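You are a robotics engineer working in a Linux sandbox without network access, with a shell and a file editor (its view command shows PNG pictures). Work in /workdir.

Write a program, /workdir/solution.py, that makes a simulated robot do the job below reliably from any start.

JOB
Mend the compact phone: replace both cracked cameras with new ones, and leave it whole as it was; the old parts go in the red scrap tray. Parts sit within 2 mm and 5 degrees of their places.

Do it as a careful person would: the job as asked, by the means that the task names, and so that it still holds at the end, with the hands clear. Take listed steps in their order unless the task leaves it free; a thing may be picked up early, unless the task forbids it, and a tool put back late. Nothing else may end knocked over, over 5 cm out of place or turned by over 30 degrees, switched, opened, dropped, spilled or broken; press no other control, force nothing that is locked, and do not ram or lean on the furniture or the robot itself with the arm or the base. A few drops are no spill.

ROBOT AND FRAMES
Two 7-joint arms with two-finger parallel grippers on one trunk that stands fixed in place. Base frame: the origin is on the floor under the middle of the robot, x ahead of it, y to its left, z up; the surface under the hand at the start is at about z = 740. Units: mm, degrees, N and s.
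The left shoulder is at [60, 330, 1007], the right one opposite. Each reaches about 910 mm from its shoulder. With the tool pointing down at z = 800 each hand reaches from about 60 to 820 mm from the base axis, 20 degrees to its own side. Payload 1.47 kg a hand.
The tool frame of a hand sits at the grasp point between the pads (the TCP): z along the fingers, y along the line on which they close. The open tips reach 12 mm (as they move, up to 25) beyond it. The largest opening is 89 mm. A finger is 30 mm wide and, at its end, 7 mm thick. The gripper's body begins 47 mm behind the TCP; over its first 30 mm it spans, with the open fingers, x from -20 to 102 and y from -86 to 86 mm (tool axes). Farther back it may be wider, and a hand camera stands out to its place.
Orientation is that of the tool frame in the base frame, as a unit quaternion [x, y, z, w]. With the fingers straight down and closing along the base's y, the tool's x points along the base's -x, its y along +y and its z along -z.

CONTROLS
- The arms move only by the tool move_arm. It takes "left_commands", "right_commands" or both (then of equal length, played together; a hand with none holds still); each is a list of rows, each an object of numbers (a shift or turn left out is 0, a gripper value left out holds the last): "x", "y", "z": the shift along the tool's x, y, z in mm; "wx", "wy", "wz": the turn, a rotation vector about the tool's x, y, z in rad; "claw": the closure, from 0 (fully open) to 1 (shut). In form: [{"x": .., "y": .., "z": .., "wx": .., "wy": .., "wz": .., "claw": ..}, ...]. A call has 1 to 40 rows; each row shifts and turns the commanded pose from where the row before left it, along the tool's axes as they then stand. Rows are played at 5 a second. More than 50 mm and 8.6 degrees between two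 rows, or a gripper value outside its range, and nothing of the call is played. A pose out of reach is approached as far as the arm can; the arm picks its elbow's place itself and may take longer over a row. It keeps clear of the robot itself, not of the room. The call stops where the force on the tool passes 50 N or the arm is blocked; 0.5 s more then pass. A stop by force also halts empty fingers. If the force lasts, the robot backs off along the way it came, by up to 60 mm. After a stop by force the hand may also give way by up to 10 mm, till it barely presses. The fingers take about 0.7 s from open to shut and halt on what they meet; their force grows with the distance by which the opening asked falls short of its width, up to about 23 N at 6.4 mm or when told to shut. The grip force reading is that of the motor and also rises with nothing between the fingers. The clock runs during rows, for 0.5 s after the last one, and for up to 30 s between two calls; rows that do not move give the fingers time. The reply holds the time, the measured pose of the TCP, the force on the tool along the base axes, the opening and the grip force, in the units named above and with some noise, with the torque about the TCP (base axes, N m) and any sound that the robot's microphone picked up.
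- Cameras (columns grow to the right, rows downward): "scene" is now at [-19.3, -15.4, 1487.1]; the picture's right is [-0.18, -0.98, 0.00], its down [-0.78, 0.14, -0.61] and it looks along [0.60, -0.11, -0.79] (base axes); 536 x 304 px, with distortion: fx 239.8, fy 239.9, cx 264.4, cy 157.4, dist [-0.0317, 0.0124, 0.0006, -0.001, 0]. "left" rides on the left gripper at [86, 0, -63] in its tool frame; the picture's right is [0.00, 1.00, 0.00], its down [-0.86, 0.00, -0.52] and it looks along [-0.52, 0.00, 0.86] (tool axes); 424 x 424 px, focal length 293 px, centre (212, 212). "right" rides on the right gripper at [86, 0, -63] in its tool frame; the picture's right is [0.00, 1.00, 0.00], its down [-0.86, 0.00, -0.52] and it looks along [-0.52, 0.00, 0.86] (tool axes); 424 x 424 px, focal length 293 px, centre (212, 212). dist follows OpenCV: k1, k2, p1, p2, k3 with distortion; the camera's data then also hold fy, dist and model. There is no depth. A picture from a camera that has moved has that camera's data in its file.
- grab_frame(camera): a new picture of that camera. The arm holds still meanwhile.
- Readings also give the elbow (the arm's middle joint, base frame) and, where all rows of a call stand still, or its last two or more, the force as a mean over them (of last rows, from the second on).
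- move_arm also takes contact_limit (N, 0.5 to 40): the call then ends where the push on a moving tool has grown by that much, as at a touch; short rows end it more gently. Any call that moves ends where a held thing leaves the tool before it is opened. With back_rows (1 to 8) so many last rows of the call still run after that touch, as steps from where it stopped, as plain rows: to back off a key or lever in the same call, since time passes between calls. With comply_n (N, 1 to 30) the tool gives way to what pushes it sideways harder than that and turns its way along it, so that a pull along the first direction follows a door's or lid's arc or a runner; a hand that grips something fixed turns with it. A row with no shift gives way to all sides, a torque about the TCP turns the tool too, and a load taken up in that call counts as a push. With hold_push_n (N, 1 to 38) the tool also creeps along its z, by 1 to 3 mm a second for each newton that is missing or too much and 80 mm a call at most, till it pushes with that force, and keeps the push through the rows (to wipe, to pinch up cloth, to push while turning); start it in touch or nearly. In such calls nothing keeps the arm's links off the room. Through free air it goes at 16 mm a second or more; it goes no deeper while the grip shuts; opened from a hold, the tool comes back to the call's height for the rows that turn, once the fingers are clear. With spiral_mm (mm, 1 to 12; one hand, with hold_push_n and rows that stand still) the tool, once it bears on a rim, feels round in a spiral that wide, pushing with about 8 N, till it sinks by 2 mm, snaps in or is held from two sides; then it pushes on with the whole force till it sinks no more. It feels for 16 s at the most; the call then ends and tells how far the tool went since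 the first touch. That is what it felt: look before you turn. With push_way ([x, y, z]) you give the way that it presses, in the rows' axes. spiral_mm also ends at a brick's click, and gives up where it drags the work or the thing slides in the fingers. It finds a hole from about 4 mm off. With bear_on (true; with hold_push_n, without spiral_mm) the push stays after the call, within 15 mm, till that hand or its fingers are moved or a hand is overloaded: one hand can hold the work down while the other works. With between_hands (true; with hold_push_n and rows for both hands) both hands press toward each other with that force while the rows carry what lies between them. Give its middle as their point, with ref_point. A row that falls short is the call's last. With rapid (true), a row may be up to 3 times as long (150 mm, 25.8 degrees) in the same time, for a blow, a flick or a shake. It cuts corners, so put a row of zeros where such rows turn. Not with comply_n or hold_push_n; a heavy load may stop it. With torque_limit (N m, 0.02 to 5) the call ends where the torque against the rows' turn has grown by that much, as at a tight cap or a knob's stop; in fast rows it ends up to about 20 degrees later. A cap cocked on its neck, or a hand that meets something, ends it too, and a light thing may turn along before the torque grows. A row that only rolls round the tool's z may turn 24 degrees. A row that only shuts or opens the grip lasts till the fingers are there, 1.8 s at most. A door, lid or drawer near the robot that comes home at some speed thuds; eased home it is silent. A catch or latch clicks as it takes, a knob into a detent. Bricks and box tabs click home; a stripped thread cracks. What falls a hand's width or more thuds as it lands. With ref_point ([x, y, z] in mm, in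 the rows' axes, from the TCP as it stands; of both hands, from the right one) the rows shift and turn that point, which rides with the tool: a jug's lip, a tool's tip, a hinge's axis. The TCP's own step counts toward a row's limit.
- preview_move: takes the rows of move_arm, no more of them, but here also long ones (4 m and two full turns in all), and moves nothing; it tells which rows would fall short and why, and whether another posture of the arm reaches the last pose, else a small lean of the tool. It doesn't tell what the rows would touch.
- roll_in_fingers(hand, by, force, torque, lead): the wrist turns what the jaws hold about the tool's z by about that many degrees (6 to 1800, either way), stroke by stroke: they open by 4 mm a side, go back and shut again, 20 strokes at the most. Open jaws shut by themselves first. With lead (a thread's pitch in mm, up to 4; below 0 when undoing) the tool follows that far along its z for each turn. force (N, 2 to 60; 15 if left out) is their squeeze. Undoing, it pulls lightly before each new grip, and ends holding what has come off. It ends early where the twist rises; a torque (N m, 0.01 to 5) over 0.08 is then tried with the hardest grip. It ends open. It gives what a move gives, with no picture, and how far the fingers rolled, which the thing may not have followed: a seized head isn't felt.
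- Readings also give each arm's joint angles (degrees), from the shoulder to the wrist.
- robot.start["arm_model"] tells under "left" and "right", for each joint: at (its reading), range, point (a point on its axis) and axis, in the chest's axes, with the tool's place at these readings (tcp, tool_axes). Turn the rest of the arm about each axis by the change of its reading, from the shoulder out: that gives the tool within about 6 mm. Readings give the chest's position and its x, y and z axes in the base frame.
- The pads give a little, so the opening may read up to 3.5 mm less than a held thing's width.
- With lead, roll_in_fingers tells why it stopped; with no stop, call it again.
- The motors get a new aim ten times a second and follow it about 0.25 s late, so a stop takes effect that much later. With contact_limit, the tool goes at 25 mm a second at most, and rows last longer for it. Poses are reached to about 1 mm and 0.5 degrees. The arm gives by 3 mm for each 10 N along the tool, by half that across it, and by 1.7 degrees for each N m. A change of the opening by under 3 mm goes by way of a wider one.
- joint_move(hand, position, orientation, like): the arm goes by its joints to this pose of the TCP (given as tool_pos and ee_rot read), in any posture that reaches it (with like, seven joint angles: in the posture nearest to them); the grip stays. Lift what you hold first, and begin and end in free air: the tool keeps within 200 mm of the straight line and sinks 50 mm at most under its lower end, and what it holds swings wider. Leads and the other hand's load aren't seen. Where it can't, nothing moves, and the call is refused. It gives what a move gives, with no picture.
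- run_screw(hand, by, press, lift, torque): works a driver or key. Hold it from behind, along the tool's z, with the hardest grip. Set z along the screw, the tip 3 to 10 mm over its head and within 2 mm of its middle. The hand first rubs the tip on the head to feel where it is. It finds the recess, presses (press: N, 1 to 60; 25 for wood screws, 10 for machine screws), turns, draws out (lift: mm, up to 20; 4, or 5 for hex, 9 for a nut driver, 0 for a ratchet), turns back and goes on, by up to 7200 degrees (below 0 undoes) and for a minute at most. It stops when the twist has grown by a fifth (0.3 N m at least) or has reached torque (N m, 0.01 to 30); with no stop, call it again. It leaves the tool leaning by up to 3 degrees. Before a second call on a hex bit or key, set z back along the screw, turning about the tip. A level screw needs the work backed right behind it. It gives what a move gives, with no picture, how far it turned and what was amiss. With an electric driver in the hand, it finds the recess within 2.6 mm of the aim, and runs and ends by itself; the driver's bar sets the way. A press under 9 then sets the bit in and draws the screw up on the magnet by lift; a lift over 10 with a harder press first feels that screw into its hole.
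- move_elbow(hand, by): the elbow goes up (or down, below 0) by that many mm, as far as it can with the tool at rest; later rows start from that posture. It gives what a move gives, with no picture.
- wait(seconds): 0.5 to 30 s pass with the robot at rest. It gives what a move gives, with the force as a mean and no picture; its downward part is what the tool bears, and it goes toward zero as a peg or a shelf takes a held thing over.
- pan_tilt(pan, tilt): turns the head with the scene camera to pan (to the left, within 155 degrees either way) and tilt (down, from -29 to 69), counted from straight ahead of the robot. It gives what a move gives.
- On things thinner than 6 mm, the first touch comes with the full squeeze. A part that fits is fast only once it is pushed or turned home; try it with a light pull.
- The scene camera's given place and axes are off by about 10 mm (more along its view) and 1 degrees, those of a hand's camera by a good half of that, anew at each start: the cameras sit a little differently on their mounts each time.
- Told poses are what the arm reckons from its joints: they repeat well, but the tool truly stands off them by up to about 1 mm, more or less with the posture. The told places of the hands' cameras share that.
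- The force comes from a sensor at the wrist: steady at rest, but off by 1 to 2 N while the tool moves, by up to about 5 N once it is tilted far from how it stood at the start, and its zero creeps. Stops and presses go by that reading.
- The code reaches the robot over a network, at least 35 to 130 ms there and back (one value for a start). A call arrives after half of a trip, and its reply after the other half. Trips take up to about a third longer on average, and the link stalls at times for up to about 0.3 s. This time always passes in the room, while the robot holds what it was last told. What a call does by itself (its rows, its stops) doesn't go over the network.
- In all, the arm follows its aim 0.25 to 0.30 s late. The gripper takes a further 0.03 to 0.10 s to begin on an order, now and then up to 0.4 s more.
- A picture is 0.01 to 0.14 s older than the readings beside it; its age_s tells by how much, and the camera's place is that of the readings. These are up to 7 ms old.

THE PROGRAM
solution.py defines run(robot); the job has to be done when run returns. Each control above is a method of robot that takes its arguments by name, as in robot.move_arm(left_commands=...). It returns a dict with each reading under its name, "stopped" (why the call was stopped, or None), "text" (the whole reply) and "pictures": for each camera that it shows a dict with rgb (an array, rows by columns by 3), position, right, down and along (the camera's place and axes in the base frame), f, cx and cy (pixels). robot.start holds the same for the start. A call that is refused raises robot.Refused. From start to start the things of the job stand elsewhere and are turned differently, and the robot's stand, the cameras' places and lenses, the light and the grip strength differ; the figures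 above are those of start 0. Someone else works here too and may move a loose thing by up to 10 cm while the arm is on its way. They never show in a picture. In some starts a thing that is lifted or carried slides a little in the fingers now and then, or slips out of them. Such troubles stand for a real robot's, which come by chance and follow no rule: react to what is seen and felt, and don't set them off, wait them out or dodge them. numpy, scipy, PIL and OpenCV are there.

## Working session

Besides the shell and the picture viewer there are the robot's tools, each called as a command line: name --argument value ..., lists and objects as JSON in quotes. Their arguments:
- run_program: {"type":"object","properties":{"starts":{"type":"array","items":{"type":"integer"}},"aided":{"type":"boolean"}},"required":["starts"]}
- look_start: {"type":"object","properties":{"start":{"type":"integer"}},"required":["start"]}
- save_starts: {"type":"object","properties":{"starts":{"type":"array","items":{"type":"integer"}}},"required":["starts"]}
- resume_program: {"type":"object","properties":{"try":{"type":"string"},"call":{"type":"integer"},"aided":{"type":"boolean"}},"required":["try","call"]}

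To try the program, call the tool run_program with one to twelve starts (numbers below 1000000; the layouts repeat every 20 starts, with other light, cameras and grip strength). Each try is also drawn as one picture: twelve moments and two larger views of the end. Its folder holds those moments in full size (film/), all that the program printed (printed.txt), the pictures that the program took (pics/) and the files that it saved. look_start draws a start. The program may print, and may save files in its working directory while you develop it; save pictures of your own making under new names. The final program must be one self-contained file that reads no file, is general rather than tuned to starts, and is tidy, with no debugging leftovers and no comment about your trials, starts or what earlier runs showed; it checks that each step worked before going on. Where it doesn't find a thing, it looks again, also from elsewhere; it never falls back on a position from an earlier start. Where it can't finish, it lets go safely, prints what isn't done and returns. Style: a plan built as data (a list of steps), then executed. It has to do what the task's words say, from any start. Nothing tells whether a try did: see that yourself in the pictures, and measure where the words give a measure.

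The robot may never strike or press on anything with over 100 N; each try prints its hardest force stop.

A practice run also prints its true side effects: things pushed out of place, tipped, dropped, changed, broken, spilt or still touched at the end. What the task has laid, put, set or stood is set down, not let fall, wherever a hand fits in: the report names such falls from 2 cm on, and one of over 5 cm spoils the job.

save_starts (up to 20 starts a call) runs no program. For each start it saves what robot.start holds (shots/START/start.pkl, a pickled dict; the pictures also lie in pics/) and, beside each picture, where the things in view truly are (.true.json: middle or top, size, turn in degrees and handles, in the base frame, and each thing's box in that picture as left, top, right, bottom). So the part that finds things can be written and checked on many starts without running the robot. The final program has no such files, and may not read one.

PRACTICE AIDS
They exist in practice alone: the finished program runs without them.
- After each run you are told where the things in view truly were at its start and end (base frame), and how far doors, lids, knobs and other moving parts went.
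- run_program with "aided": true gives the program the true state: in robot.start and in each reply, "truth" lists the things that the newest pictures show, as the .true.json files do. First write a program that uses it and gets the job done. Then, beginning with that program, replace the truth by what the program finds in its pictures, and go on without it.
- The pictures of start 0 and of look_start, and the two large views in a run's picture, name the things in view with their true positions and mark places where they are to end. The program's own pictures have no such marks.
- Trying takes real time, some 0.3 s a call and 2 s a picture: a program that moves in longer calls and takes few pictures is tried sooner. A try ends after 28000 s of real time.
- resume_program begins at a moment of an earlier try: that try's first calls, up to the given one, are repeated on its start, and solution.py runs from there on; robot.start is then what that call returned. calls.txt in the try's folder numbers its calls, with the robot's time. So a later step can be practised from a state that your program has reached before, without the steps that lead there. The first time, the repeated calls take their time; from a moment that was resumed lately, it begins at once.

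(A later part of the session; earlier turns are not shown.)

```bash
cd /workdir; cat runs/012_start2/printed.txt | cut -c1-260 | head -150
```

```text
l go t=2.2 [ 329.8  430.9 1050.3] [-0.23  0.    0.  ] F [0.0, 0.0, 0.3] T [0.0, 0.01, 0.01] gap 88.8 0.0  
r go t=4.3 [ 379.6 -379.8 1019.8] [ -0.3    0.12 -45.03] F [0.4, 0.3, -0.2] T [-0.04, 0.07, 0.0] gap 88.8 0.1  
      * scene fresh camera [([522.0, -247.0, 755.0], -80.0, 0), ([572.0, -238.0, 755.0], -80.0, 0)]
      * scene back cover [([680.0, -50.0, 771.0], -90.0, 0)]
      * scene spares board [([548.0, -247.0, 745.0], -80.0, 0)]
right hand would fall short: row 1 (row 1: the arm is stretched; short by 375.0 mm and 0.0 degrees; no clear posture reaches the last pose from here)
r survey1 t=7.3 [ 560.3 -108.7  960.2] [  0.     0.   -45.03] F [0.3, 0.3, 0.1] T [-0.04, 0.04, -0.01] gap 88.8 0.1  
      * survey1 cracked camera [([667.0, -97.0, 771.0], -90.0, 0), ([693.0, -97.0, 771.0], -90.0, 0)]
      * survey1 red scrap tray [([730.0, 185.0, 750.0], -90.0, 0)]
r survey2 t=9.7 [570.6 -68.8 930.2] [ -0.08  -0.08 -90.16] F [0.0, 0.4, 0.3] T [-0.05, -0.01, 0.0] gap 88.8 0.1  
r cal1 t=12.1 [660.7 -89.1 849.4] [ -0.19   0.17 -45.03] F [0.0, -0.1, -0.3] T [0.02, 0.01, 0.0] gap 88.8 0.1  
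r cal2 t=15.7 [659.8 -88.8 849.7] [  -0.21    0.09 -134.97] F [0.3, 0.2, 0.2] T [-0.02, 0.05, 0.01] gap 88.8 0.1  
r cal3 t=18.1 [660.5 -89.6 850.2] [ -0.08   0.24 -89.92] F [0.3, 0.0, 0.5] T [0.01, 0.05, 0.0] gap 88.8 0.0  
r fing89 t=19.8 [570.  -49.3 850.4] [  0.     0.16 -90.  ] F [0.0, 0.1, -0.3] T [-0.01, 0.01, 0.0] gap 88.8 0.1  
r gap50.0 t=21.1 [570.3 -49.6 850.4] [ -0.08   0.08 -90.  ] F [0.0, 0.3, 0.1] T [-0.03, 0.0, 0.0] gap 49.9 0.0  
r gap14.0 t=22.6 [570.3 -49.5 850.4] [ -0.08   0.08 -90.  ] F [0.0, 0.2, 0.3] T [-0.02, -0.01, -0.01] gap 14.1 0.0  
r claw t=23.8 [570.3 -49.5 850.4] [ -0.08   0.08 -90.  ] F [0.0, 0.1, 0.2] T [-0.01, -0.01, 0.0] gap 0.0 22.6  
r go t=25.4 [679.7 -65.7 805.9] [ -0.08   0.08 -90.  ] F [-0.1, 0.3, 0.2] T [-0.05, -0.01, 0.0] gap 0.0 22.3  
r top t=28.8 [680.2 -65.3 798.2] [ -0.08   0.08 -90.  ] F [-0.2, 0.4, 0.9] T [-0.02, -0.02, 0.0] gap 0.0 22.1 stopped in row 13 
r go t=29.7 [679.6 -64.7 812.4] [ -0.08   0.08 -90.  ] F [-0.2, 0.2, -0.3] T [-0.03, -0.02, -0.01] gap 0.0 23.0  
r gap72.0 t=31.1 [680.6 -65.3 813.3] [  0.     0.16 -90.  ] F [-0.3, -0.1, 0.2] T [0.01, -0.03, 0.0] gap 72.0 0.1  
r go t=32.2 [679.6 -65.7 811.8] [  0.     0.16 -90.  ] F [-0.1, 0.1, 0.3] T [-0.02, -0.02, 0.0] gap 72.0 0.1  
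r go t=33.8 [679.7 -66.2 788.7] [ -0.08   0.08 -90.  ] F [0.2, -0.2, 0.1] T [0.01, 0.03, 0.0] gap 72.0 0.0  
r claw t=35.7 [679.9 -66.1 789. ] [  0.     0.16 -90.  ] F [0.2, -0.1, 0.3] T [-0.01, 0.0, 0.0] gap 60.0 27.9  
r  t=36.5 [679.9 -66.1 789. ] [  0.     0.16 -90.  ] F [0.2, -0.3, 0.2] T [0.03, 0.01, 0.0] gap 60.0 27.9  
r pull t=38.1 [679.7 -66.1 794.7] [  0.     0.16 -90.  ] F [0.0, 0.2, 0.0] T [-0.04, 0.0, 0.0] gap 60.0 27.2  ['heard: pop']
r go t=39.4 [679.9 -66.5 811.8] [  0.08   0.08 -90.  ] F [0.0, 0.2, 0.1] T [-0.03, -0.01, 0.0] gap 60.0 28.1  
      * back_lifted back cover [([680.0, -50.0, 793.0], -90.0, 0)]
r go t=41.6 [564.2  10.6 811.1] [  0.     0.16 -90.  ] F [-0.3, 0.0, 0.2] T [-0.01, -0.04, 0.0] gap 60.0 28.0  
      * back_carried back cover [([564.0, 26.0, 793.0], -90.0, 0)]
      * back_carried antenna cover [([680.0, -91.0, 770.0], -90.0, 0)]
      * back_carried grey battery [([680.0, -42.0, 769.0], -90.0, 0)]
r go t=43.0 [564.8   9.8 769.4] [  0.     0.16 -90.  ] F [0.0, 0.0, 0.4] T [-0.01, -0.02, -0.01] gap 60.0 27.7  
r go t=45.0 [564.3  10.6 763. ] [  0.     0.32 -90.  ] F [-0.1, 0.1, 0.8] T [0.05, 0.0, -0.01] gap 60.0 27.7 stopped in row 7  
      * back_down back cover [([565.0, 27.0, 745.0], -90.0, 0)]
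r gap72.0 t=46.2 [564.2  10.3 762.7] [  0.     0.32 -89.84] F [0.3, 0.1, 0.3] T [-0.03, 0.06, 0.0] gap 72.0 0.1  
r go t=47.3 [564.1  10.2 787.8] [  0.     0.32 -89.84] F [0.0, 0.0, 0.4] T [-0.01, 0.0, -0.01] gap 72.0 0.0  
r go t=49.7 [680.8 -90.  830.6] [  0.     0.   -89.84] F [-0.2, 0.2, 0.1] T [-0.03, -0.03, -0.01] gap 54.4 0.1  
r go t=51.5 [680.3 -91.  810.6] [ -0.16   0.   -89.84] F [0.0, 0.3, 0.2] T [-0.04, 0.0, -0.01] gap 54.1 0.1  
r trim t=52.6 [680.1 -90.9 809.8] [ -0.16   0.   -89.84] F [0.1, 0.0, 0.4] T [0.01, 0.02, 0.0] gap 54.1 0.0  
r go t=54.0 [680.3 -91.4 792. ] [ -0.16   0.   -89.84] F [0.3, 0.1, 0.3] T [-0.01, 0.04, 0.01] gap 54.1 0.1  
r claw t=55.7 [679.7 -91.  792.4] [ -0.16   0.   -89.6 ] F [-2.7, 0.1, 1.6] T [-0.06, 0.22, 0.12] gap 46.1 27.4  
r  t=56.5 [679.6 -90.9 792.4] [ -0.08  -0.08 -89.6 ] F [-2.8, -0.5, 1.4] T [-0.01, 0.18, 0.14] gap 46.1 27.3  
r pull t=58.1 [680.9 -91.  798.8] [ -0.08   0.08 -89.92] F [0.2, 0.0, 0.1] T [0.0, 0.02, -0.01] gap 46.1 27.7  ['heard: pop']
r go t=59.4 [680.8 -90.7 814.6] [ -0.16   0.   -89.92] F [-0.1, 0.1, 0.3] T [-0.02, -0.02, 0.02] gap 46.1 27.8  
      * ant_lifted antenna cover [([681.0, -91.0, 792.0], -90.0, 0)]
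r go t=62.2 [495.3  -0.7 814.9] [ -0.08   0.08 -89.92] F [0.2, -0.1, 0.5] T [0.02, 0.03, 0.0] gap 46.1 27.7  
      * ant_carried antenna cover [([495.0, -1.0, 792.0], -90.0, 0)]
r go t=63.6 [495.5  -0.3 771.1] [ -0.08   0.08 -90.  ] F [0.0, 0.3, 0.4] T [-0.04, -0.01, -0.01] gap 46.1 27.2  
r go t=65.5 [495.5  -0.4 765.3] [ -0.16   0.   -89.92] F [0.2, -0.1, 0.3] T [0.0, 0.03, 0.0] gap 46.1 27.6 stopped in row 7  
      * ant_down antenna cover [([496.0, 0.0, 743.0], -90.0, 0)]
r gap58.0 t=66.7 [495.5  -0.5 765.3] [ -0.08   0.08 -89.92] F [0.3, 0.1, 0.5] T [-0.01, 0.03, 0.0] gap 58.4 0.0  
r go t=67.8 [494.6  -0.5 790.3] [ -0.08   0.08 -89.92] F [0.1, 0.0, 0.5] T [0.0, 0.01, -0.01] gap 58.4 0.0  
      * ant_left antenna cover [([495.0, 0.0, 742.0], -91.0, 0)]
r go t=69.8 [ 667.3 -100.4  828.9] [ -0.24   0.08 -89.92] F [-0.2, 0.3, 0.3] T [-0.03, -0.03, 0.0] gap 19.2 0.0  
r go t=70.8 [ 667.2 -101.1  809.7] [ -0.08   0.08 -89.92] F [-0.1, 0.1, 0.3] T [-0.02, -0.01, -0.02] gap 19.2 0.0  
r go t=71.8 [ 668.  -101.   798.4] [ -0.08   0.08 -89.92] F [0.0, 0.1, 0.8] T [-0.03, -0.01, 0.0] gap 19.2 0.0  
r rib t=74.2 [ 667.5 -101.2  793.8] [ -0.16   0.   -89.92] F [0.0, 0.1, 0.9] T [-0.02, 0.01, -0.01] gap 19.2 0.1 stopped in row 9  
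r claw t=75.4 [ 666.9 -101.3  793.9] [ -0.16   0.   -89.92] F [-2.5, -0.5, 1.0] T [0.03, 0.06, 0.01] gap 13.1 27.9  
r  t=76.3 [ 666.9 -101.2  794. ] [ -0.16   0.   -89.92] F [-2.8, -0.6, 1.2] T [0.01, 0.04, 0.03] gap 13.1 27.9  
r pull t=77.9 [ 667.9 -100.9  799.4] [ -0.08   0.08 -89.92] F [-0.1, 0.1, 0.3] T [-0.02, -0.02, 0.0] gap 13.1 27.6  ['heard: pop']
r go t=79.2 [ 667.4 -101.5  816.2] [ -0.08   0.08 -89.92] F [-0.1, 0.3, -0.1] T [-0.05, -0.01, -0.01] gap 0.0 20.2  
      * old0_lifted cracked camera [([666.0, -98.0, 772.0], -77.0, 0)]
r go t=80.1 [ 667.9 -102.   815.9] [ -0.08   0.08 -90.16] F [-0.3, -0.3, 0.9] T [0.03, -0.04, -0.02] gap 0.0 20.8 stopped in row 1  
r go t=81.5 [ 664.5 -108.9  799.8] [  0.41   0.57 -89.84] F [-1.8, 3.1, 12.2] T [0.13, 0.05, 0.0] gap 0.0 21.8  ['heard: snap']
r go t=82.7 [ 664.9 -109.4  800.5] [  0.08   0.24 -89.68] F [-0.2, 0.3, 2.3] T [-0.02, -0.03, -0.01] gap 0.0 21.9 stopped in row 3  ['heard: pop']
r gap22.0 t=83.9 [ 664.6 -109.4  799. ] [  0.     0.16 -89.84] F [-0.2, 0.1, 0.2] T [0.01, -0.04, -0.01] gap 22.1 0.1  
r go t=85.2 [673.5 -88.3 843.8] [  0.08   0.24 -89.84] F [-0.2, 0.0, 0.1] T [0.01, -0.04, 0.0] gap 22.1 0.0  
      * old0_left cracked camera [([666.0, -97.0, 772.0], -83.0, 0)]
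r go t=87.2 [684.3 -93.1 834.5] [-10.81 -10.4  -72.78] F [-0.5, -0.1, 0.4] T [0.03, -0.07, 0.02] gap 18.9 0.1  ['right hand out of reach, approached as far as the arm can: row 4 (row 4: the arm is stretched; short by 4.0 mm']
r go t=88.9 [ 692.9 -101.4  810.9] [ -0.24   0.08 -89.92] F [-0.1, 0.0, 0.3] T [0.01, -0.02, -0.01] gap 18.9 0.0  
r trim t=89.9 [ 692.9 -101.6  809.3] [ -0.32   0.   -89.84] F [0.1, 0.0, 0.2] T [0.01, 0.0, -0.02] gap 18.9 0.1  
r trim t=91.0 [ 692.9 -101.3  810.7] [ -0.16   0.   -89.84] F [-0.1, 0.0, 0.1] T [0.0, -0.02, -0.01] gap 18.9 0.1  
r go t=92.1 [ 691.5 -100.6  797.5] [ -0.08  -0.08 -89.84] F [-0.5, -0.2, -0.3] T [0.03, -0.06, -0.01] gap 18.9 0.0  
r rib t=94.8 [ 692.9 -101.4  793.7] [ -0.    -0.16 -89.84] F [-0.1, 0.1, 0.8] T [0.0, -0.02, -0.01] gap 18.9 0.0 stopped in row 10 
r claw t=96.0 [ 692.8 -101.4  793.8] [  0.     0.   -89.84] F [-0.3, 0.0, 0.4] T [0.0, 0.0, 0.01] gap 13.1 28.0  
r  t=96.9 [ 692.8 -101.4  793.8] [ -0.    -0.16 -89.84] F [-0.6, -0.1, 0.8] T [-0.01, -0.03, 0.03] gap 13.1 27.7  
r pull t=98.5 [ 692.9 -100.4  799.9] [  0.08  -0.08 -89.84] F [-0.4, -0.1, 0.1] T [0.01, -0.08, 0.0] gap 13.1 27.9  ['heard: pop']
r go t=99.7 [ 692.7 -101.3  815.4] [ -0.    -0.16 -89.84] F [0.0, -0.3, 0.2] T [0.04, -0.01, -0.01] gap 13.1 27.9  
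      * old1_lifted cracked camera [([693.0, -97.0, 792.0], -90.0, 0)]
r go t=102.9 [719.7 151.8 811.6] [  15.11   29.73 -115.62] F [-0.2, -0.6, -0.2] T [0.09, -0.03, -0.01] gap 10.9 28.2  
      * old1_carried cracked camera [([733.0, 162.0, 793.0], -115.0, 30)]
r go t=104.3 [720.  151.6 784.2] [  15.11   29.73 -115.62] F [-0.5, -0.2, -0.2] T [0.03, -0.07, -0.06] gap 10.9 27.8  
r go t=106.9 [720.5 151.9 774.7] [  15.11   29.73 -115.62] F [0.0, -0.4, 0.7] T [0.01, -0.04, -0.06] gap 10.9 27.4 stopped in row 10 
      * old1_down cracked camera [([734.0, 162.0, 756.0], -115.0, 30)]
      * old1_down red scrap tray [([731.0, 185.0, 750.0], -90.0, 0)]
r gap22.0 t=108.1 [720.9 152.3 776.2] [  15.11   29.73 -115.62] F [0.5, 0.2, 2.6] T [0.05, -0.04, -0.05] gap 21.1 0.1  
r go t=109.4 [720.  151.2 824.5] [  15.11   29.73 -115.62] F [-0.2, -0.5, -0.4] T [0.08, -0.06, -0.04] gap 21.6 0.2  
      * old1_left cracked camera [([734.0, 165.0, 748.0], -119.0, 0)]
      * old1_left red scrap tray [([728.0, 187.0, 750.0], -92.0, 0)]
r go t=111.6 [ 661.  -110.   849.6] [ -0.08   0.08 -89.92] F [-0.1, 0.0, 0.0] T [0.01, -0.01, -0.01] gap 88.8 0.1  
r new0_wide t=113.5 [ 573.3 -217.9  869.9] [ -0.08   0.08 -90.  ] F [-0.2, 0.0, 0.0] T [0.0, -0.03, -0.01] gap 88.8 0.1  
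r go t=115.1 [ 524.1 -251.6  812.2] [  0.16  -0.01 -80.02] F [-0.1, 0.2, 0.6] T [-0.02, -0.02, -0.01] gap 27.5 0.1  
r go t=116.9 [ 524.6 -252.2  778.5] [  0.     0.   -80.02] F [-0.4, -0.3, 0.2] T [0.05, -0.06, -0.01] gap 27.5 0.0  
r trim t=118.0 [ 522.4 -251.2  778.4] [  0.16  -0.01 -80.02] F [-0.1, 0.0, 0.3] T [0.0, -0.02, 0.0] gap 27.5 0.0  
r claw t=119.4 [ 522.4 -251.2  778.4] [  0.09   0.07 -79.77] F [-0.2, 0.0, 0.1] T [0.0, -0.04, -0.01] gap 13.1 27.6  
r  t=120.2 [ 522.4 -251.2  778.4] [  0.09   0.07 -79.77] F [0.2, 0.1, 0.5] T [-0.01, 0.03, -0.02] gap 13.1 27.6  
      * new0_gripped fresh camera [([522.0, -247.0, 756.0], -80.0, 1)]
r pull t=121.8 [ 522.7 -251.2  783.7] [  0.09   0.07 -79.77] F [-0.5, -0.1, 0.3] T [0.02, -0.07, -0.01] gap 13.1 28.3  
r go t=123.4 [ 522.2 -251.4  808. ] [  0.09   0.07 -79.77] F [-0.3, -0.3, 0.2] T [0.03, -0.06, 0.0] gap 0.0 22.6 stopped in row 5  
      * new0_lifted fresh camera [([533.0, -263.0, 755.0], -152.0, 90)]
r go t=126.2 [ 666.4 -101.3  807.3] [ -0.08  -0.08 -89.92] F [-0.3, -0.3, 0.2] T [0.04, -0.07, -0.01] gap 0.0 23.0  
r go t=127.4 [ 666.1 -101.1  803.1] [ -0.08  -0.08 -89.92] F [-0.1, 0.2, 0.6] T [-0.04, -0.02, -0.02] gap 0.0 22.8  
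r trim t=128.4 [ 667.3 -101.3  804.3] [ -0.08  -0.08 -89.92] F [0.0, 0.1, 0.6] T [-0.02, -0.01, -0.01] gap 0.0 22.8  
r touch dz t=130.8 [ 666.5 -100.9  799.5] [ -0.08  -0.08 -89.76] F [-0.3, -0.4, 0.2] T [0.05, -0.05, -0.01] gap 0.0 23.0 stopped in row 8  
      dz [-0.5  0.6  5.7]
r push t=132.7 [ 667.  -100.8  799.2] [ -0.08  -0.08 -89.84] F [-1.8, -0.5, 3.8] T [-0.01, -0.02, -0.03] gap 0.0 21.9  ['heard: snap']
      dz [0.  0.7 5.4]
r ease t=133.5 [ 667.  -100.8  799.4] [ -0.08  -0.08 -89.84] F [-0.7, -0.2, 0.9] T [0.02, -0.08, 0.0] gap 0.0 22.3  
r gap19.0 t=134.7 [ 666.  -100.8  799.3] [ -0.08  -0.08 -89.84] F [-0.4, -0.2, 0.4] T [0.03, -0.05, 0.0] gap 18.9 0.0  
r go t=135.8 [ 666.5 -101.5  819.1] [  0.08  -0.08 -89.84] F [-0.1, -0.2, 0.4] T [0.03, -0.02, 0.0] gap 18.9 0.1  
r claw t=137.0 [ 666.5 -101.6  819.2] [  0.08  -0.08 -89.84] F [-0.4, -0.1, 0.4] T [0.01, -0.06, 0.0] gap 0.0 22.5  
r go t=137.8 [ 667.4 -101.2  804.8] [  0.08  -0.08 -89.84] F [-0.2, -0.1, 0.5] T [0.02, -0.04, -0.01] gap 0.0 22.8  
r press t=140.5 [ 667.1 -101.3  799.4] [  0.     0.   -89.84] F [-0.2, -0.1, 1.0] T [0.0, -0.05, -0.01] gap 0.0 21.5 stopped in row 10 
r push t=142.0 [ 667.3 -101.3  799.2] [ -0.    -0.16 -89.84] F [-3.3, -1.1, 6.5] T [0.01, 0.03, -0.02] gap 0.0 21.8  
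r go t=142.9 [ 666.8 -101.5  815.5] [ -0.08  -0.08 -89.84] F [-0.1, -0.2, 0.0] T [0.03, -0.02, -0.01] gap 0.0 22.4  
r gap30.0 t=143.9 [ 667.1 -101.4  816. ] [ -0.    -0.16 -89.84] F [-0.2, -0.2, 0.4] T [0.02, -0.04, -0.01] gap 30.1 0.1  
r new1_wide t=146.2 [ 533.2 -242.8  869.8] [  0.24  -0.08 -89.84] F [-0.3, -0.1, 0.3] T [0.01, -0.06, 0.0] gap 88.8 0.0  
r go t=149.1 [ 530.  -265.8  812.7] [   0.08   -0.14 -151.62] F [-0.1, 0.1, 0.2] T [-0.02, -0.02, 0.0] gap 28.5 0.1  
r go t=150.8 [ 529.7 -265.9  778.1] [   0.08   -0.14 -151.62] F [-0.3, -0.2, 0.3] T [0.03, -0.05, 0.0] gap 28.5 0.1  
r trim t=151.9 [ 529.6 -264.9  778.3] [   0.08   -0.14 -151.62] F [-0.3, -0.1, 0.5] T [0.02, -0.06, 0.01] gap 28.5 0.1  
r claw t=153.1 [ 529.6 -265.   778.2] [   0.08   -0.14 -151.62] F [-0.3, -0.3, 0.6] T [0.04, -0.05, 0.01] gap 13.1 27.7  
r  t=154.0 [ 529.6 -265.   778.2] [   0.08   -0.14 -151.62] F [-0.4, -0.1, 0.3] T [0.01, -0.07, 0.0] gap 13.1 28.6  
      * new1_gripped fresh camera [([533.0, -263.0, 756.0], -57.0, 90)]
r pull t=155.6 [ 529.4 -264.4  784.4] [  -0.03   -0.11 -151.62] F [-0.3, -0.1, 0.1] T [0.01, -0.05, -0.01] gap 13.1 27.9  
r go t=157.3 [ 529.2 -265.3  814.2] [   0.08   -0.14 -151.62] F [0.0, 0.0, 0.2] T [-0.01, 0.01, -0.01] gap 13.1 28.2  
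      * new1_lifted fresh camera [([532.0, -264.0, 792.0], -56.0, 90)]
r go t=160.3 [ 692.9 -101.4  814.2] [  0.16  -0.   -89.84] F [-0.2, -0.1, 0.4] T [0.01, -0.04, -0.01] gap 13.1 28.1  
      * new1_carried fresh camera [([693.0, -98.0, 792.0], 7.0, 90)]
r go t=161.5 [ 693.8 -101.3  804.6] [  0.16  -0.   -89.84] F [-0.1, -0.1, 0.4] T [0.01, -0.03, -0.01] gap 13.1 27.8  
r trim t=162.6 [ 692.7 -102.1  803.6] [  0.16  -0.   -89.84] F [-0.2, -0.1, 0.5] T [0.02, -0.03, 0.0] gap 13.1 28.1  
      * new1_over fresh camera [([693.0, -99.0, 781.0], 6.0, 90)]
r touch dz t=165.0 [ 692.7 -102.2  800.1] [  0.16  -0.   -89.84] F [-0.1, -0.2, 1.2] T [0.03, -0.01, -0.01] gap 13.1 28.1 stopped in row 8  
      dz [-0.3 -0.7  6.4]
r push t=166.8 [ 692.9 -102.   799.9] [  0.16  -0.   -89.84] F [-0.9, -0.3, 2.8] T [0.02, -0.03, 0.0] gap 13.1 27.8  
      dz [-0.1 -0.5  6.2]
r ease t=167.7 [ 692.7 -102.   800. ] [  0.08  -0.08 -89.84] F [0.0, -0.2, 1.2] T [0.03, 0.02, 0.0] gap 13.1 27.4  
      * new1_in fresh camera [([693.0, -99.0, 777.0], 6.0, 90)]
r gap19.0 t=168.9 [ 692.7 -102.1  799.9] [  0.08  -0.08 -89.84] F [-0.1, -0.2, 0.1] T [0.02, -0.02, 0.0] gap 19.2 0.0  
r go t=169.9 [ 692.5 -101.8  820.4] [  0.16  -0.   -89.84] F [0.1, -0.2, 0.2] T [0.03, 0.01, -0.01] gap 19.2 0.1  
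      * new1_after fresh camera [([693.0, -99.0, 777.0], -87.0, 90)]
r claw t=171.1 [ 692.5 -101.8  820.1] [  0.16  -0.   -89.84] F [-0.4, -0.4, 0.3] T [0.06, -0.07, -0.01] gap 0.0 21.7  
r go t=172.0 [ 695.2 -100.4  812.1] [  0.49   0.16 -89.84] F [-3.3, -0.7, 11.7] T [0.01, 0.02, 0.01] gap 0.0 22.2  
r press t=173.8 [695.6 -99.3 813.1] [  0.57   0.24 -89.67] F [-0.6, -0.1, 2.5] T [0.0, 0.03, -0.01] gap 0.0 22.0 stopped in row 6  
r push t=175.2 [696.7 -98.9 812.8] [  0.81   0.32 -89.67] F [-1.4, -0.6, 5.7] T [0.0, 0.01, 0.0] gap 0.0 21.9  
r go t=176.2 [695.7 -99.9 828.7] [  0.65   0.16 -89.67] F [0.1, -0.4, 0.5] T [0.07, 0.0, -0.01] gap 0.0 21.8  
r gap30.0 t=177.3 [ 695.8 -100.   828.9] [  0.57   0.24 -89.84] F [0.3, -0.4, 0.3] T [0.05, 0.04, 0.0] gap 30.1 0.0  
      * new1_pressed fresh camera [([693.0, -98.0, 777.0], -87.0, 90)]
r ant2_wide t=179.6 [493.4  -0.6 869.2] [  0.57   0.24 -89.84] F [-0.3, -0.2, 0.3] T [0.03, -0.04, -0.01] gap 88.8 0.0  
r go t=181.0 [494.8  -0.7 788.3] [  0.4    0.25 -90.65] F [0.1, -0.3, 0.2] T [0.04, 0.02, 0.0] gap 59.5 0.1  
```

```bash
cd /workdir; cat runs/012_start2/printed.txt | cut -c1-200 | tail -n +151 | grep -v '^r go\|^r trim' | cut -c1-190; echo ======; grep -n '\*\|heard\|dz \[' runs/012_start1/printed.txt | cut -c1-200
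```

```text
r claw t=186.6 [495.5   1.7 768.9] [  0.81   0.16 -90.32] F [-2.7, -0.4, 7.8] T [0.04, 0.02, 0.0] gap 0.0 22.2  
r  t=187.4 [495.6   1.7 768.9] [  0.89   0.25 -90.32] F [-2.4, -0.4, 7.7] T [0.06, 0.01, 0.0] gap 0.0 21.9  
      * ant2_gripped antenna cover [([509.0, 1.0, 742.0], -91.0, 0)]
r pull t=189.3 [495.3  -0.1 770.5] [  0.81   0.   -90.49] F [-0.2, -0.3, 0.0] T [0.05, -0.03, 0.0] gap 0.0 22.7 stopped in row 4  
      * ant2_lifted antenna cover [([509.0, 0.0, 742.0], -91.0, 0)]
r touch dz t=198.2 [680.1 -90.5 801.4] [  0.57  -0.08 -89.6 ] F [-0.4, -0.2, 0.3] T [0.02, -0.03, 0.0] gap 0.0 22.9 stopped in row 5  
      dz [0.1 0.5 9. ]
r push t=200.0 [680.6 -90.1 800.5] [  0.73  -0.08 -89.6 ] F [-2.8, 0.0, 5.5] T [-0.03, 0.0, -0.02] gap 0.0 22.7  
      dz [0.6 0.9 8.1]
r ease t=200.9 [680.5 -90.3 800.7] [  0.73  -0.08 -89.6 ] F [-1.4, 0.2, 3.6] T [0.02, 0.03, -0.01] gap 0.0 22.4  
      * ant2_in fresh camera [([693.0, -98.0, 777.0], -56.0, 91)]
r gap54.0 t=202.3 [679.9 -91.  800.8] [  0.89  -0.08 -89.6 ] F [-0.5, -0.5, 2.9] T [0.05, -0.14, 0.0] gap 54.4 0.7  
      * ant2_after fresh camera [([710.0, -98.0, 774.0], -178.0, 89)]
r back2_wide t=205.5 [563.   26.4 868.3] [  0.81  -0.16 -89.6 ] F [-0.3, -0.4, -0.1] T [0.07, -0.05, 0.0] gap 88.8 0.0  
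r claw t=210.6 [564.9  11.8 766.6] [  0.49  -0.   -89.51] F [-1.4, 0.1, 8.5] T [-0.08, 0.25, -0.03] gap 60.0 27.6  
r  t=211.4 [564.9  11.8 766.6] [  0.49  -0.   -89.51] F [-1.6, 0.1, 8.8] T [-0.04, 0.25, -0.08] gap 60.0 28.2  
      * back2_gripped antenna cover [([511.0, 0.0, 742.0], -89.0, 0)]
r pull t=213.0 [564.3  10.5 766.8] [  0.65  -0.   -89.35] F [-0.1, -0.4, -0.2] T [0.06, 0.0, -0.01] gap 60.0 27.4  
      * back2_lifted back cover [([565.0, 25.0, 788.0], -90.0, 0)]
      * back2_carried back cover [([680.0, -51.0, 789.0], -90.0, 0)]
      * back2_over back cover [([684.0, -51.0, 781.0], -90.0, 3)]
r touch dz t=222.6 [685.3 -65.4 802.1] [  2.99  -0.43 -89.04] F [0.8, -0.2, 0.9] T [-0.02, -0.07, 0.02] gap 60.0 27.1 stopped in row 6  
      dz [ 5.3  0.6 13.1]
r push t=224.4 [687.4 -64.8 800.8] [  3.48  -0.28 -88.79] F [-0.4, -1.0, 10.4] T [0.01, -0.07, 0.08] gap 60.0 27.7  
      dz [ 7.4  1.2 11.8]
r ease t=225.3 [687.1 -64.9 800.4] [  3.4   -0.35 -89.12] F [2.6, 0.4, 3.7] T [0.04, -0.14, 0.05] gap 60.0 28.0  
      * back2_in back cover [([688.0, -50.0, 778.0], -89.0, 3)]
r gap72.0 t=227.4 [686.9 -65.1 800.4] [  3.4   -0.52 -88.88] F [-0.1, -0.3, 0.3] T [0.05, -0.02, -0.01] gap 72.0 0.0  
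      * back2_after back cover [([689.0, -50.0, 778.0], -89.0, 3)]
======
3:      * scene fresh camera [([618.0, -360.0, 755.0], -57.0, 0), ([660.0, -333.0, 755.0], -57.0, 0)]
4:      * scene cracked camera [([643.0, -147.0, 771.0], -90.0, 0)]
5:      * scene back cover [([630.0, -100.0, 771.0], -90.0, 0)]
6:      * scene spares board [([641.0, -350.0, 745.0], -57.0, 0)]
9:      * survey1 cracked camera [([617.0, -147.0, 771.0], -90.0, 0)]
10:      * survey1 red scrap tray [([680.0, 135.0, 750.0], -90.0, 0)]
29:r pull t=40.6 [ 629.5 -115.3  795.4] [  0.16   0.   -90.16] F [0.3, 0.2, -0.3] T [-0.04, 0.04, -0.01] gap 60.0 27.9  ['heard: pop']
31:      * back_lifted back cover [([630.0, -100.0, 792.0], -90.0, 0)]
33:      * back_carried back cover [([515.0, -24.0, 792.0], -90.0, 0)]
34:      * back_carried antenna cover [([630.0, -141.0, 770.0], -90.0, 0)]
35:      * back_carried grey battery [([630.0, -92.0, 769.0], -90.0, 0)]
38:      * back_down back cover [([515.0, -24.0, 745.0], -90.0, 0)]
46:r pull t=59.0 [ 630.9 -140.9  798.4] [ -0.16   0.   -89.92] F [0.2, -0.1, 0.1] T [0.01, 0.04, -0.01] gap 46.0 27.7  ['heard: pop']
48:      * ant_lifted antenna cover [([631.0, -141.0, 792.0], -90.0, 0)]
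50:      * ant_carried antenna cover [([445.0, -51.0, 792.0], -90.0, 0)]
53:      * ant_down antenna cover [([446.0, -51.0, 743.0], -90.0, 0)]
56:      * ant_left antenna cover [([446.0, -51.0, 742.0], -90.0, 0)]
65:r pull t=80.4 [ 616.8 -151.5  799.5] [ -0.16   0.   -89.84] F [0.1, -0.1, -0.1] T [0.02, 0.03, -0.01] gap 13.1 27.7  ['heard: pop']
67:      * old0_lifted cracked camera [([619.0, -147.0, 792.0], -90.0, 6)]
69:      * old0_carried cracked camera [([654.0, 126.0, 788.0], -120.0, 9)]
72:      * old0_down cracked camera [([654.0, 127.0, 750.0], -120.0, 9)]
75:      * old0_left cracked camera [([654.0, 128.0, 748.0], -117.0, 0)]
83:r pull t=103.3 [ 643.2 -152.2  799.3] [ -0.08   0.24 -89.84] F [0.2, 0.0, -0.1] T [0.0, 0.03, -0.01] gap 8.7 28.0  ['heard: pop']
85:      * old1_lifted cracked camera [([644.0, -147.0, 791.0], -90.0, 0)]
87:      * old1_carried cracked camera [([684.0, 113.0, 789.0], -120.0, 12)]
90:      * old1_down cracked camera [([684.0, 113.0, 751.0], -120.0, 12)]
93:      * old1_left cracked camera [([685.0, 113.0, 748.0], -120.0, 0)]
100:      * new0_gripped fresh camera [([618.0, -359.0, 756.0], -57.0, 2)]
103:      * new0_lifted fresh camera [([618.0, -360.0, 793.0], -57.0, 2)]
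105:      * new0_carried fresh camera [([618.0, -147.0, 793.0], -90.0, 2)]
107:      * new0_over fresh camera [([618.0, -146.0, 782.0], -90.0, 2)]
109:      dz [-0.1 -0.6 -0.1]
111:      dz [-0.1 -0.6 -0.2]
113:      * new0_in fresh camera [([617.0, -147.0, 772.0], -90.0, 2)]
116:      * new0_after fresh camera [([617.0, -147.0, 772.0], -90.0, 0)]
119:r press t=144.1 [ 617.4 -151.8  799. ] [  0.     0.16 -89.84] F [0.0, 0.2, 0.6] T [-0.03, 0.0, 0.0] gap 0.0 21.8 stopped in row 9  ['heard: snap']
123:      * new0_pressed fresh camera [([617.0, -147.0, 771.0], -90.0, 0)]
129:      * new1_gripped fresh camera [([660.0, -332.0, 756.0], -56.0, 4)]
132:      * new1_lifted fresh camera [([660.0, -332.0, 792.0], -56.0, 4)]
134:      * new1_carried fresh camera [([644.0, -146.0, 792.0], -89.0, 4)]
136:      * new1_over fresh camera [([643.0, -146.0, 782.0], -89.0, 4)]
138:      dz [0.8 0.1 1. ]
140:      dz [1.  0.  0.7]
142:      * new1_in fresh camera [([644.0, -146.0, 772.0], -89.0, 4)]
145:      * new1_after fresh camera [([644.0, -145.0, 772.0], -89.0, 0)]
161:      * ant2_lifted antenna cover [([446.0, -51.0, 791.0], -90.0, 0)]
163:      * ant2_carried antenna cover [([630.0, -142.0, 790.0], -90.0, 0)]
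166:      * ant2_over antenna cover [([631.0, -141.0, 779.0], -90.0, 0)]
168:      dz [ 0.4 -0.8  5. ]
170:      dz [ 0.9 -0.3  4.6]
172:      * ant2_in fresh camera [([644.0, -145.0, 771.0], -89.0, 1)]
173:      * ant2_in antenna cover [([631.0, -141.0, 775.0], -90.0, 0)]
176:      * ant2_after antenna cover [([631.0, -141.0, 773.0], -90.0, 7)]
183:      * back2_gripped back cover [([516.0, -24.0, 745.0], -90.0, 0)]
186:      * back2_lifted back cover [([516.0, -23.0, 793.0], -90.0, 0)]
188:      * back2_carried back cover [([631.0, -99.0, 793.0], -90.0, 0)]
190:      * back2_over back cover [([630.0, -99.0, 781.0], -90.0, 0)]
192:      dz [0.6 0.4 4.8]
194:      dz [2.8 0.8 3.1]
196:      * back2_in back cover [([633.0, -99.0, 774.0], -90.0, 1)]
197:      * back2_in antenna cover [([632.0, -141.0, 774.0], -90.0, 1)]
200:      * back2_after fresh camera [([646.0, -144.0, 772.0], -89.0, 0)]
201:      * back2_after back cover [([632.0, -99.0, 774.0], -90.0, 2)]
202:      * back2_after antenna cover [([632.0, -141.0, 775.0], -90.0, 2)]
```

```bash
cd /workdir; grep -n '\*\|heard\|dz \[' runs/012_start0/printed.txt | cut -c1-200; echo =====;  grep -n '\*\|dz \[' runs/012_start3/printed.txt | cut -c1-160; ls runs/012_start0
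```

```text
3:      * scene fresh camera [([528.0, -294.0, 755.0], -99.0, 0), ([577.0, -302.0, 755.0], -99.0, 0)]
4:      * scene back cover [([580.0, -50.0, 771.0], -90.0, 0)]
5:      * scene spares board [([552.0, -303.0, 745.0], -99.0, 0)]
8:      * survey1 cracked camera [([567.0, -97.0, 771.0], -90.0, 0), ([593.0, -97.0, 771.0], -90.0, 0)]
9:      * survey1 red scrap tray [([630.0, 185.0, 750.0], -90.0, 0)]
26:r pull t=38.2 [579.5 -66.  794.8] [  0.    -0.16 -90.  ] F [0.1, -0.1, -0.3] T [0.02, 0.03, -0.01] gap 60.1 23.4  ['heard: pop']
28:      * back_lifted back cover [([580.0, -50.0, 793.0], -90.0, 0)]
30:      * back_carried back cover [([464.0, 26.0, 793.0], -90.0, 0)]
31:      * back_carried antenna cover [([580.0, -91.0, 770.0], -90.0, 0)]
32:      * back_carried grey battery [([580.0, -42.0, 769.0], -90.0, 0)]
35:      * back_down back cover [([465.0, 26.0, 745.0], -90.0, 0)]
43:r pull t=55.9 [580.6 -90.3 798.5] [ -0.    -0.16 -89.84] F [0.1, -0.1, 0.1] T [0.02, 0.03, 0.0] gap 46.1 22.4  ['heard: pop']
45:      * ant_lifted antenna cover [([580.0, -90.0, 792.0], -90.0, 0)]
47:      * ant_carried antenna cover [([395.0, 0.0, 792.0], -90.0, 0)]
50:      * ant_down antenna cover [([395.0, 0.0, 742.0], -90.0, 0)]
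61:r pull t=78.0 [ 567.7 -100.7  800. ] [  0.     0.   -89.84] F [0.0, 0.3, -0.2] T [-0.04, 0.02, -0.01] gap 13.3 23.8  ['heard: pop']
63:      * old0_lifted cracked camera [([568.0, -98.0, 792.0], -90.0, 0)]
65:      * old0_carried cracked camera [([603.0, 176.0, 788.0], -120.0, 8)]
68:      * old0_down cracked camera [([604.0, 176.0, 750.0], -120.0, 8)]
71:      * old0_left cracked camera [([604.0, 177.0, 748.0], -118.0, 0)]
79:r  t=99.6 [ 593.3 -101.   795.2] [ -0.08  -0.24 -89.84] F [-3.1, -0.3, 3.0] T [-0.01, 0.09, -0.01] gap 10.8 22.5  ['heard: pop']
80:      * old1_gripped cracked camera [([594.0, -97.0, 771.0], -90.0, 5)]
83:      * old1_lifted cracked camera [([595.0, -98.0, 791.0], -90.0, 4)]
85:      * old1_carried cracked camera [([644.0, 174.0, 748.0], 16.0, 0)]
90:      * old1_left cracked camera [([602.0, 177.0, 748.0], -121.0, 0), ([642.0, 172.0, 748.0], 14.0, 0)]
91:      * old1_left red scrap tray [([629.0, 183.0, 750.0], -92.0, 0)]
99:      * new0_gripped fresh camera [([528.0, -294.0, 756.0], -97.0, 1)]
102:      * new0_lifted fresh camera [([528.0, -294.0, 792.0], -97.0, 1)]
104:      * new0_carried fresh camera [([571.0, -98.0, 791.0], -88.0, 1)]
107:      * new0_over fresh camera [([566.0, -97.0, 782.0], -88.0, 1)]
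109:      dz [ 3.8 -0.4 -0.2]
111:      dz [ 4.  -0.2 -0.3]
113:      * new0_in fresh camera [([571.0, -97.0, 772.0], -89.0, 1)]
116:      * new0_after fresh camera [([570.0, -97.0, 771.0], -89.0, 8)]
123:      * new0_pressed fresh camera [([571.0, -97.0, 771.0], -89.0, 8)]
131:      * new1_gripped fresh camera [([577.0, -302.0, 756.0], -97.0, 2)]
134:      * new1_lifted fresh camera [([577.0, -303.0, 792.0], -97.0, 2)]
136:      * new1_carried fresh camera [([593.0, -97.0, 791.0], -88.0, 2)]
138:      * new1_over fresh camera [([593.0, -98.0, 781.0], -88.0, 2)]
140:      dz [-0.2  0.8  0.1]
142:      dz [-0.1  0.7  0. ]
144:      * new1_in fresh camera [([592.0, -97.0, 772.0], -88.0, 2)]
147:      * new1_after fresh camera [([567.0, -97.0, 772.0], -90.0, 0), ([592.0, -97.0, 772.0], -89.0, 0)]
150:r press t=179.3 [ 593.  -100.8  799.4] [ -0.25  -0.4  -89.03] F [0.2, -0.1, 0.2] T [0.0, 0.02, -0.01] gap 0.0 17.7 stopped in row 9  ['heard: snap']
154:      * new1_pressed fresh camera [([593.0, -97.0, 771.0], -88.0, 0)]
161:      * ant2_gripped antenna cover [([395.0, 0.0, 743.0], -90.0, 0)]
164:      * ant2_lifted antenna cover [([395.0, 0.0, 790.0], -90.0, 0)]
166:      * ant2_carried antenna cover [([580.0, -91.0, 789.0], -90.0, 1)]
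169:      * ant2_over antenna cover [([579.0, -91.0, 780.0], -90.0, 1)]
170:r touch dz t=204.6 [580.1 -91.3 792.5] [ -0.33  -0.16 -89.11] F [0.0, -0.1, -1.8] T [0.08, -0.2, -0.01] gap 46.4 22.4 stopped in row 15 ['heard: snap, snap']
171:      dz [ 0.1 -0.3  0.2]
173:      dz [ 0.1 -0.3  0.2]
175:      * ant2_in fresh camera [([567.0, -97.0, 771.0], -90.0, 0)]
185:      * back2_gripped back cover [([464.0, 26.0, 745.0], -89.0, 0)]
188:      * back2_lifted back cover [([465.0, 26.0, 793.0], -89.0, 0)]
190:      * back2_carried back cover [([579.0, -50.0, 792.0], -89.0, 0)]
194:      * back2_over back cover [([580.0, -50.0, 781.0], -89.0, 0)]
196:      dz [ 0.  -0.5  1.5]
198:      dz [0.8 0.  1.5]
200:      * back2_in back cover [([580.0, -50.0, 772.0], -89.0, 0)]
=====
3:      * scene fresh camera [([527.0, -85.0, 755.0], -84.0, 0), ([577.0, -80.0, 755.0], -84.0, 0)]
4:      * scene back cover [([680.0, 50.0, 771.0], -90.0, 0)]
5:      * scene spares board [([553.0, -87.0, 745.0], -84.0, 0)]
8:      * survey1 cracked camera [([667.0, 3.0, 771.0], -90.0, 0), ([693.0, 3.0, 771.0], -90.0, 0)]
9:      * survey1 red scrap tray [([730.0, 285.0, 750.0], -90.0, 0)]
28:      * back_lifted back cover [([681.0, 49.0, 793.0], -90.0, 0)]
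30:      * back_carried back cover [([564.0, 126.0, 792.0], -90.0, 0)]
31:      * back_carried antenna cover [([680.0, 9.0, 770.0], -90.0, 0)]
32:      * back_carried grey battery [([680.0, 58.0, 769.0], -90.0, 0)]
35:      * back_down back cover [([565.0, 126.0, 745.0], -90.0, 0)]
46:      * ant_lifted antenna cover [([681.0, 9.0, 792.0], -90.0, 0)]
48:      * ant_carried antenna cover [([495.0, 100.0, 792.0], -90.0, 0)]
51:      * ant_down antenna cover [([495.0, 100.0, 743.0], -90.0, 0)]
54:      * ant_left antenna cover [([495.0, 100.0, 742.0], -90.0, 0)]
65:      * old0_lifted cracked camera [([667.0, 2.0, 793.0], -90.0, 0)]
67:      * old0_carried cracked camera [([702.0, 274.0, 801.0], -110.0, 54)]
70:      * old0_down cracked camera [([702.0, 275.0, 762.0], -110.0, 54)]
73:      * old0_left cracked camera [([714.0, 280.0, 748.0], -148.0, 0)]
74:      * old0_left red scrap tray [([727.0, 287.0, 750.0], -92.0, 0)]
81:      * old1_gripped cracked camera [([694.0, 3.0, 771.0], -90.0, 5)]
84:      * old1_lifted cracked camera [([694.0, 3.0, 791.0], -90.0, 4)]
86:      * old1_carried cracked camera [([731.0, 263.0, 802.0], -109.0, 53)]
89:      * old1_down cracked camera [([715.0, 281.0, 748.0], -148.0, 0), ([730.0, 264.0, 762.0], -109.0, 53)]
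90:      * old1_down red scrap tray [([728.0, 287.0, 750.0], -92.0, 0)]
93:      * old1_left cracked camera [([711.0, 283.0, 748.0], -150.0, 0), ([735.0, 268.0, 748.0], -120.0, 0)]
94:      * old1_left red scrap tray [([725.0, 290.0, 750.0], -94.0, 0)]
101:      * new0_gripped fresh camera [([527.0, -85.0, 756.0], -85.0, 2)]
104:      * new0_lifted fresh camera [([527.0, -85.0, 792.0], -85.0, 2)]
106:      * new0_carried fresh camera [([668.0, 3.0, 791.0], -91.0, 2)]
108:      * new0_over fresh camera [([667.0, 3.0, 781.0], -91.0, 2)]
110:      dz [0.  0.3 0.3]
112:      dz [0.2 0.4 0. ]
114:      * new0_in fresh camera [([667.0, 3.0, 771.0], -91.0, 2)]
117:      * new0_after fresh camera [([667.0, 3.0, 772.0], -91.0, 0)]
124:      * new0_pressed fresh camera [([667.0, 3.0, 771.0], -91.0, 0)]
132:      * new1_gripped fresh camera [([578.0, -80.0, 756.0], -84.0, 2)]
135:      * new1_lifted fresh camera [([577.0, -80.0, 792.0], -84.0, 2)]
137:      * new1_carried fresh camera [([693.0, 3.0, 792.0], -90.0, 2)]
140:      * new1_over fresh camera [([693.0, 2.0, 781.0], -90.0, 2)]
142:      dz [-0.1  0.  -0.1]
144:      dz [-0.1  0.1 -0.1]
146:      * new1_in fresh camera [([693.0, 3.0, 771.0], -90.0, 2)]
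149:      * new1_after fresh camera [([693.0, 3.0, 771.0], -90.0, 0)]
162:      * ant2_gripped antenna cover [([496.0, 101.0, 743.0], -91.0, 1)]
165:      * ant2_lifted antenna cover [([496.0, 100.0, 791.0], -91.0, 1)]
167:      * ant2_carried antenna cover [([680.0, 9.0, 790.0], -91.0, 1)]
169:      * ant2_over antenna cover [([680.0, 10.0, 781.0], -91.0, 1)]
171:      dz [-0.1 -0.5  0.5]
173:      dz [ 0.  -0.4 -0.5]
175:      * ant2_in antenna cover [([680.0, 9.0, 770.0], -91.0, 1)]
185:      * back2_lifted back cover [([566.0, 125.0, 793.0], -90.0, 0)]
189:      * back2_over back cover [([680.0, 49.0, 782.0], -90.0, 0)]
191:      dz [0.  0.  0.7]
193:      dz [-0.2  0.2 -0.4]
calls.txt
film
film.png
log.pkl
pics
printed.txt
solution.py
```

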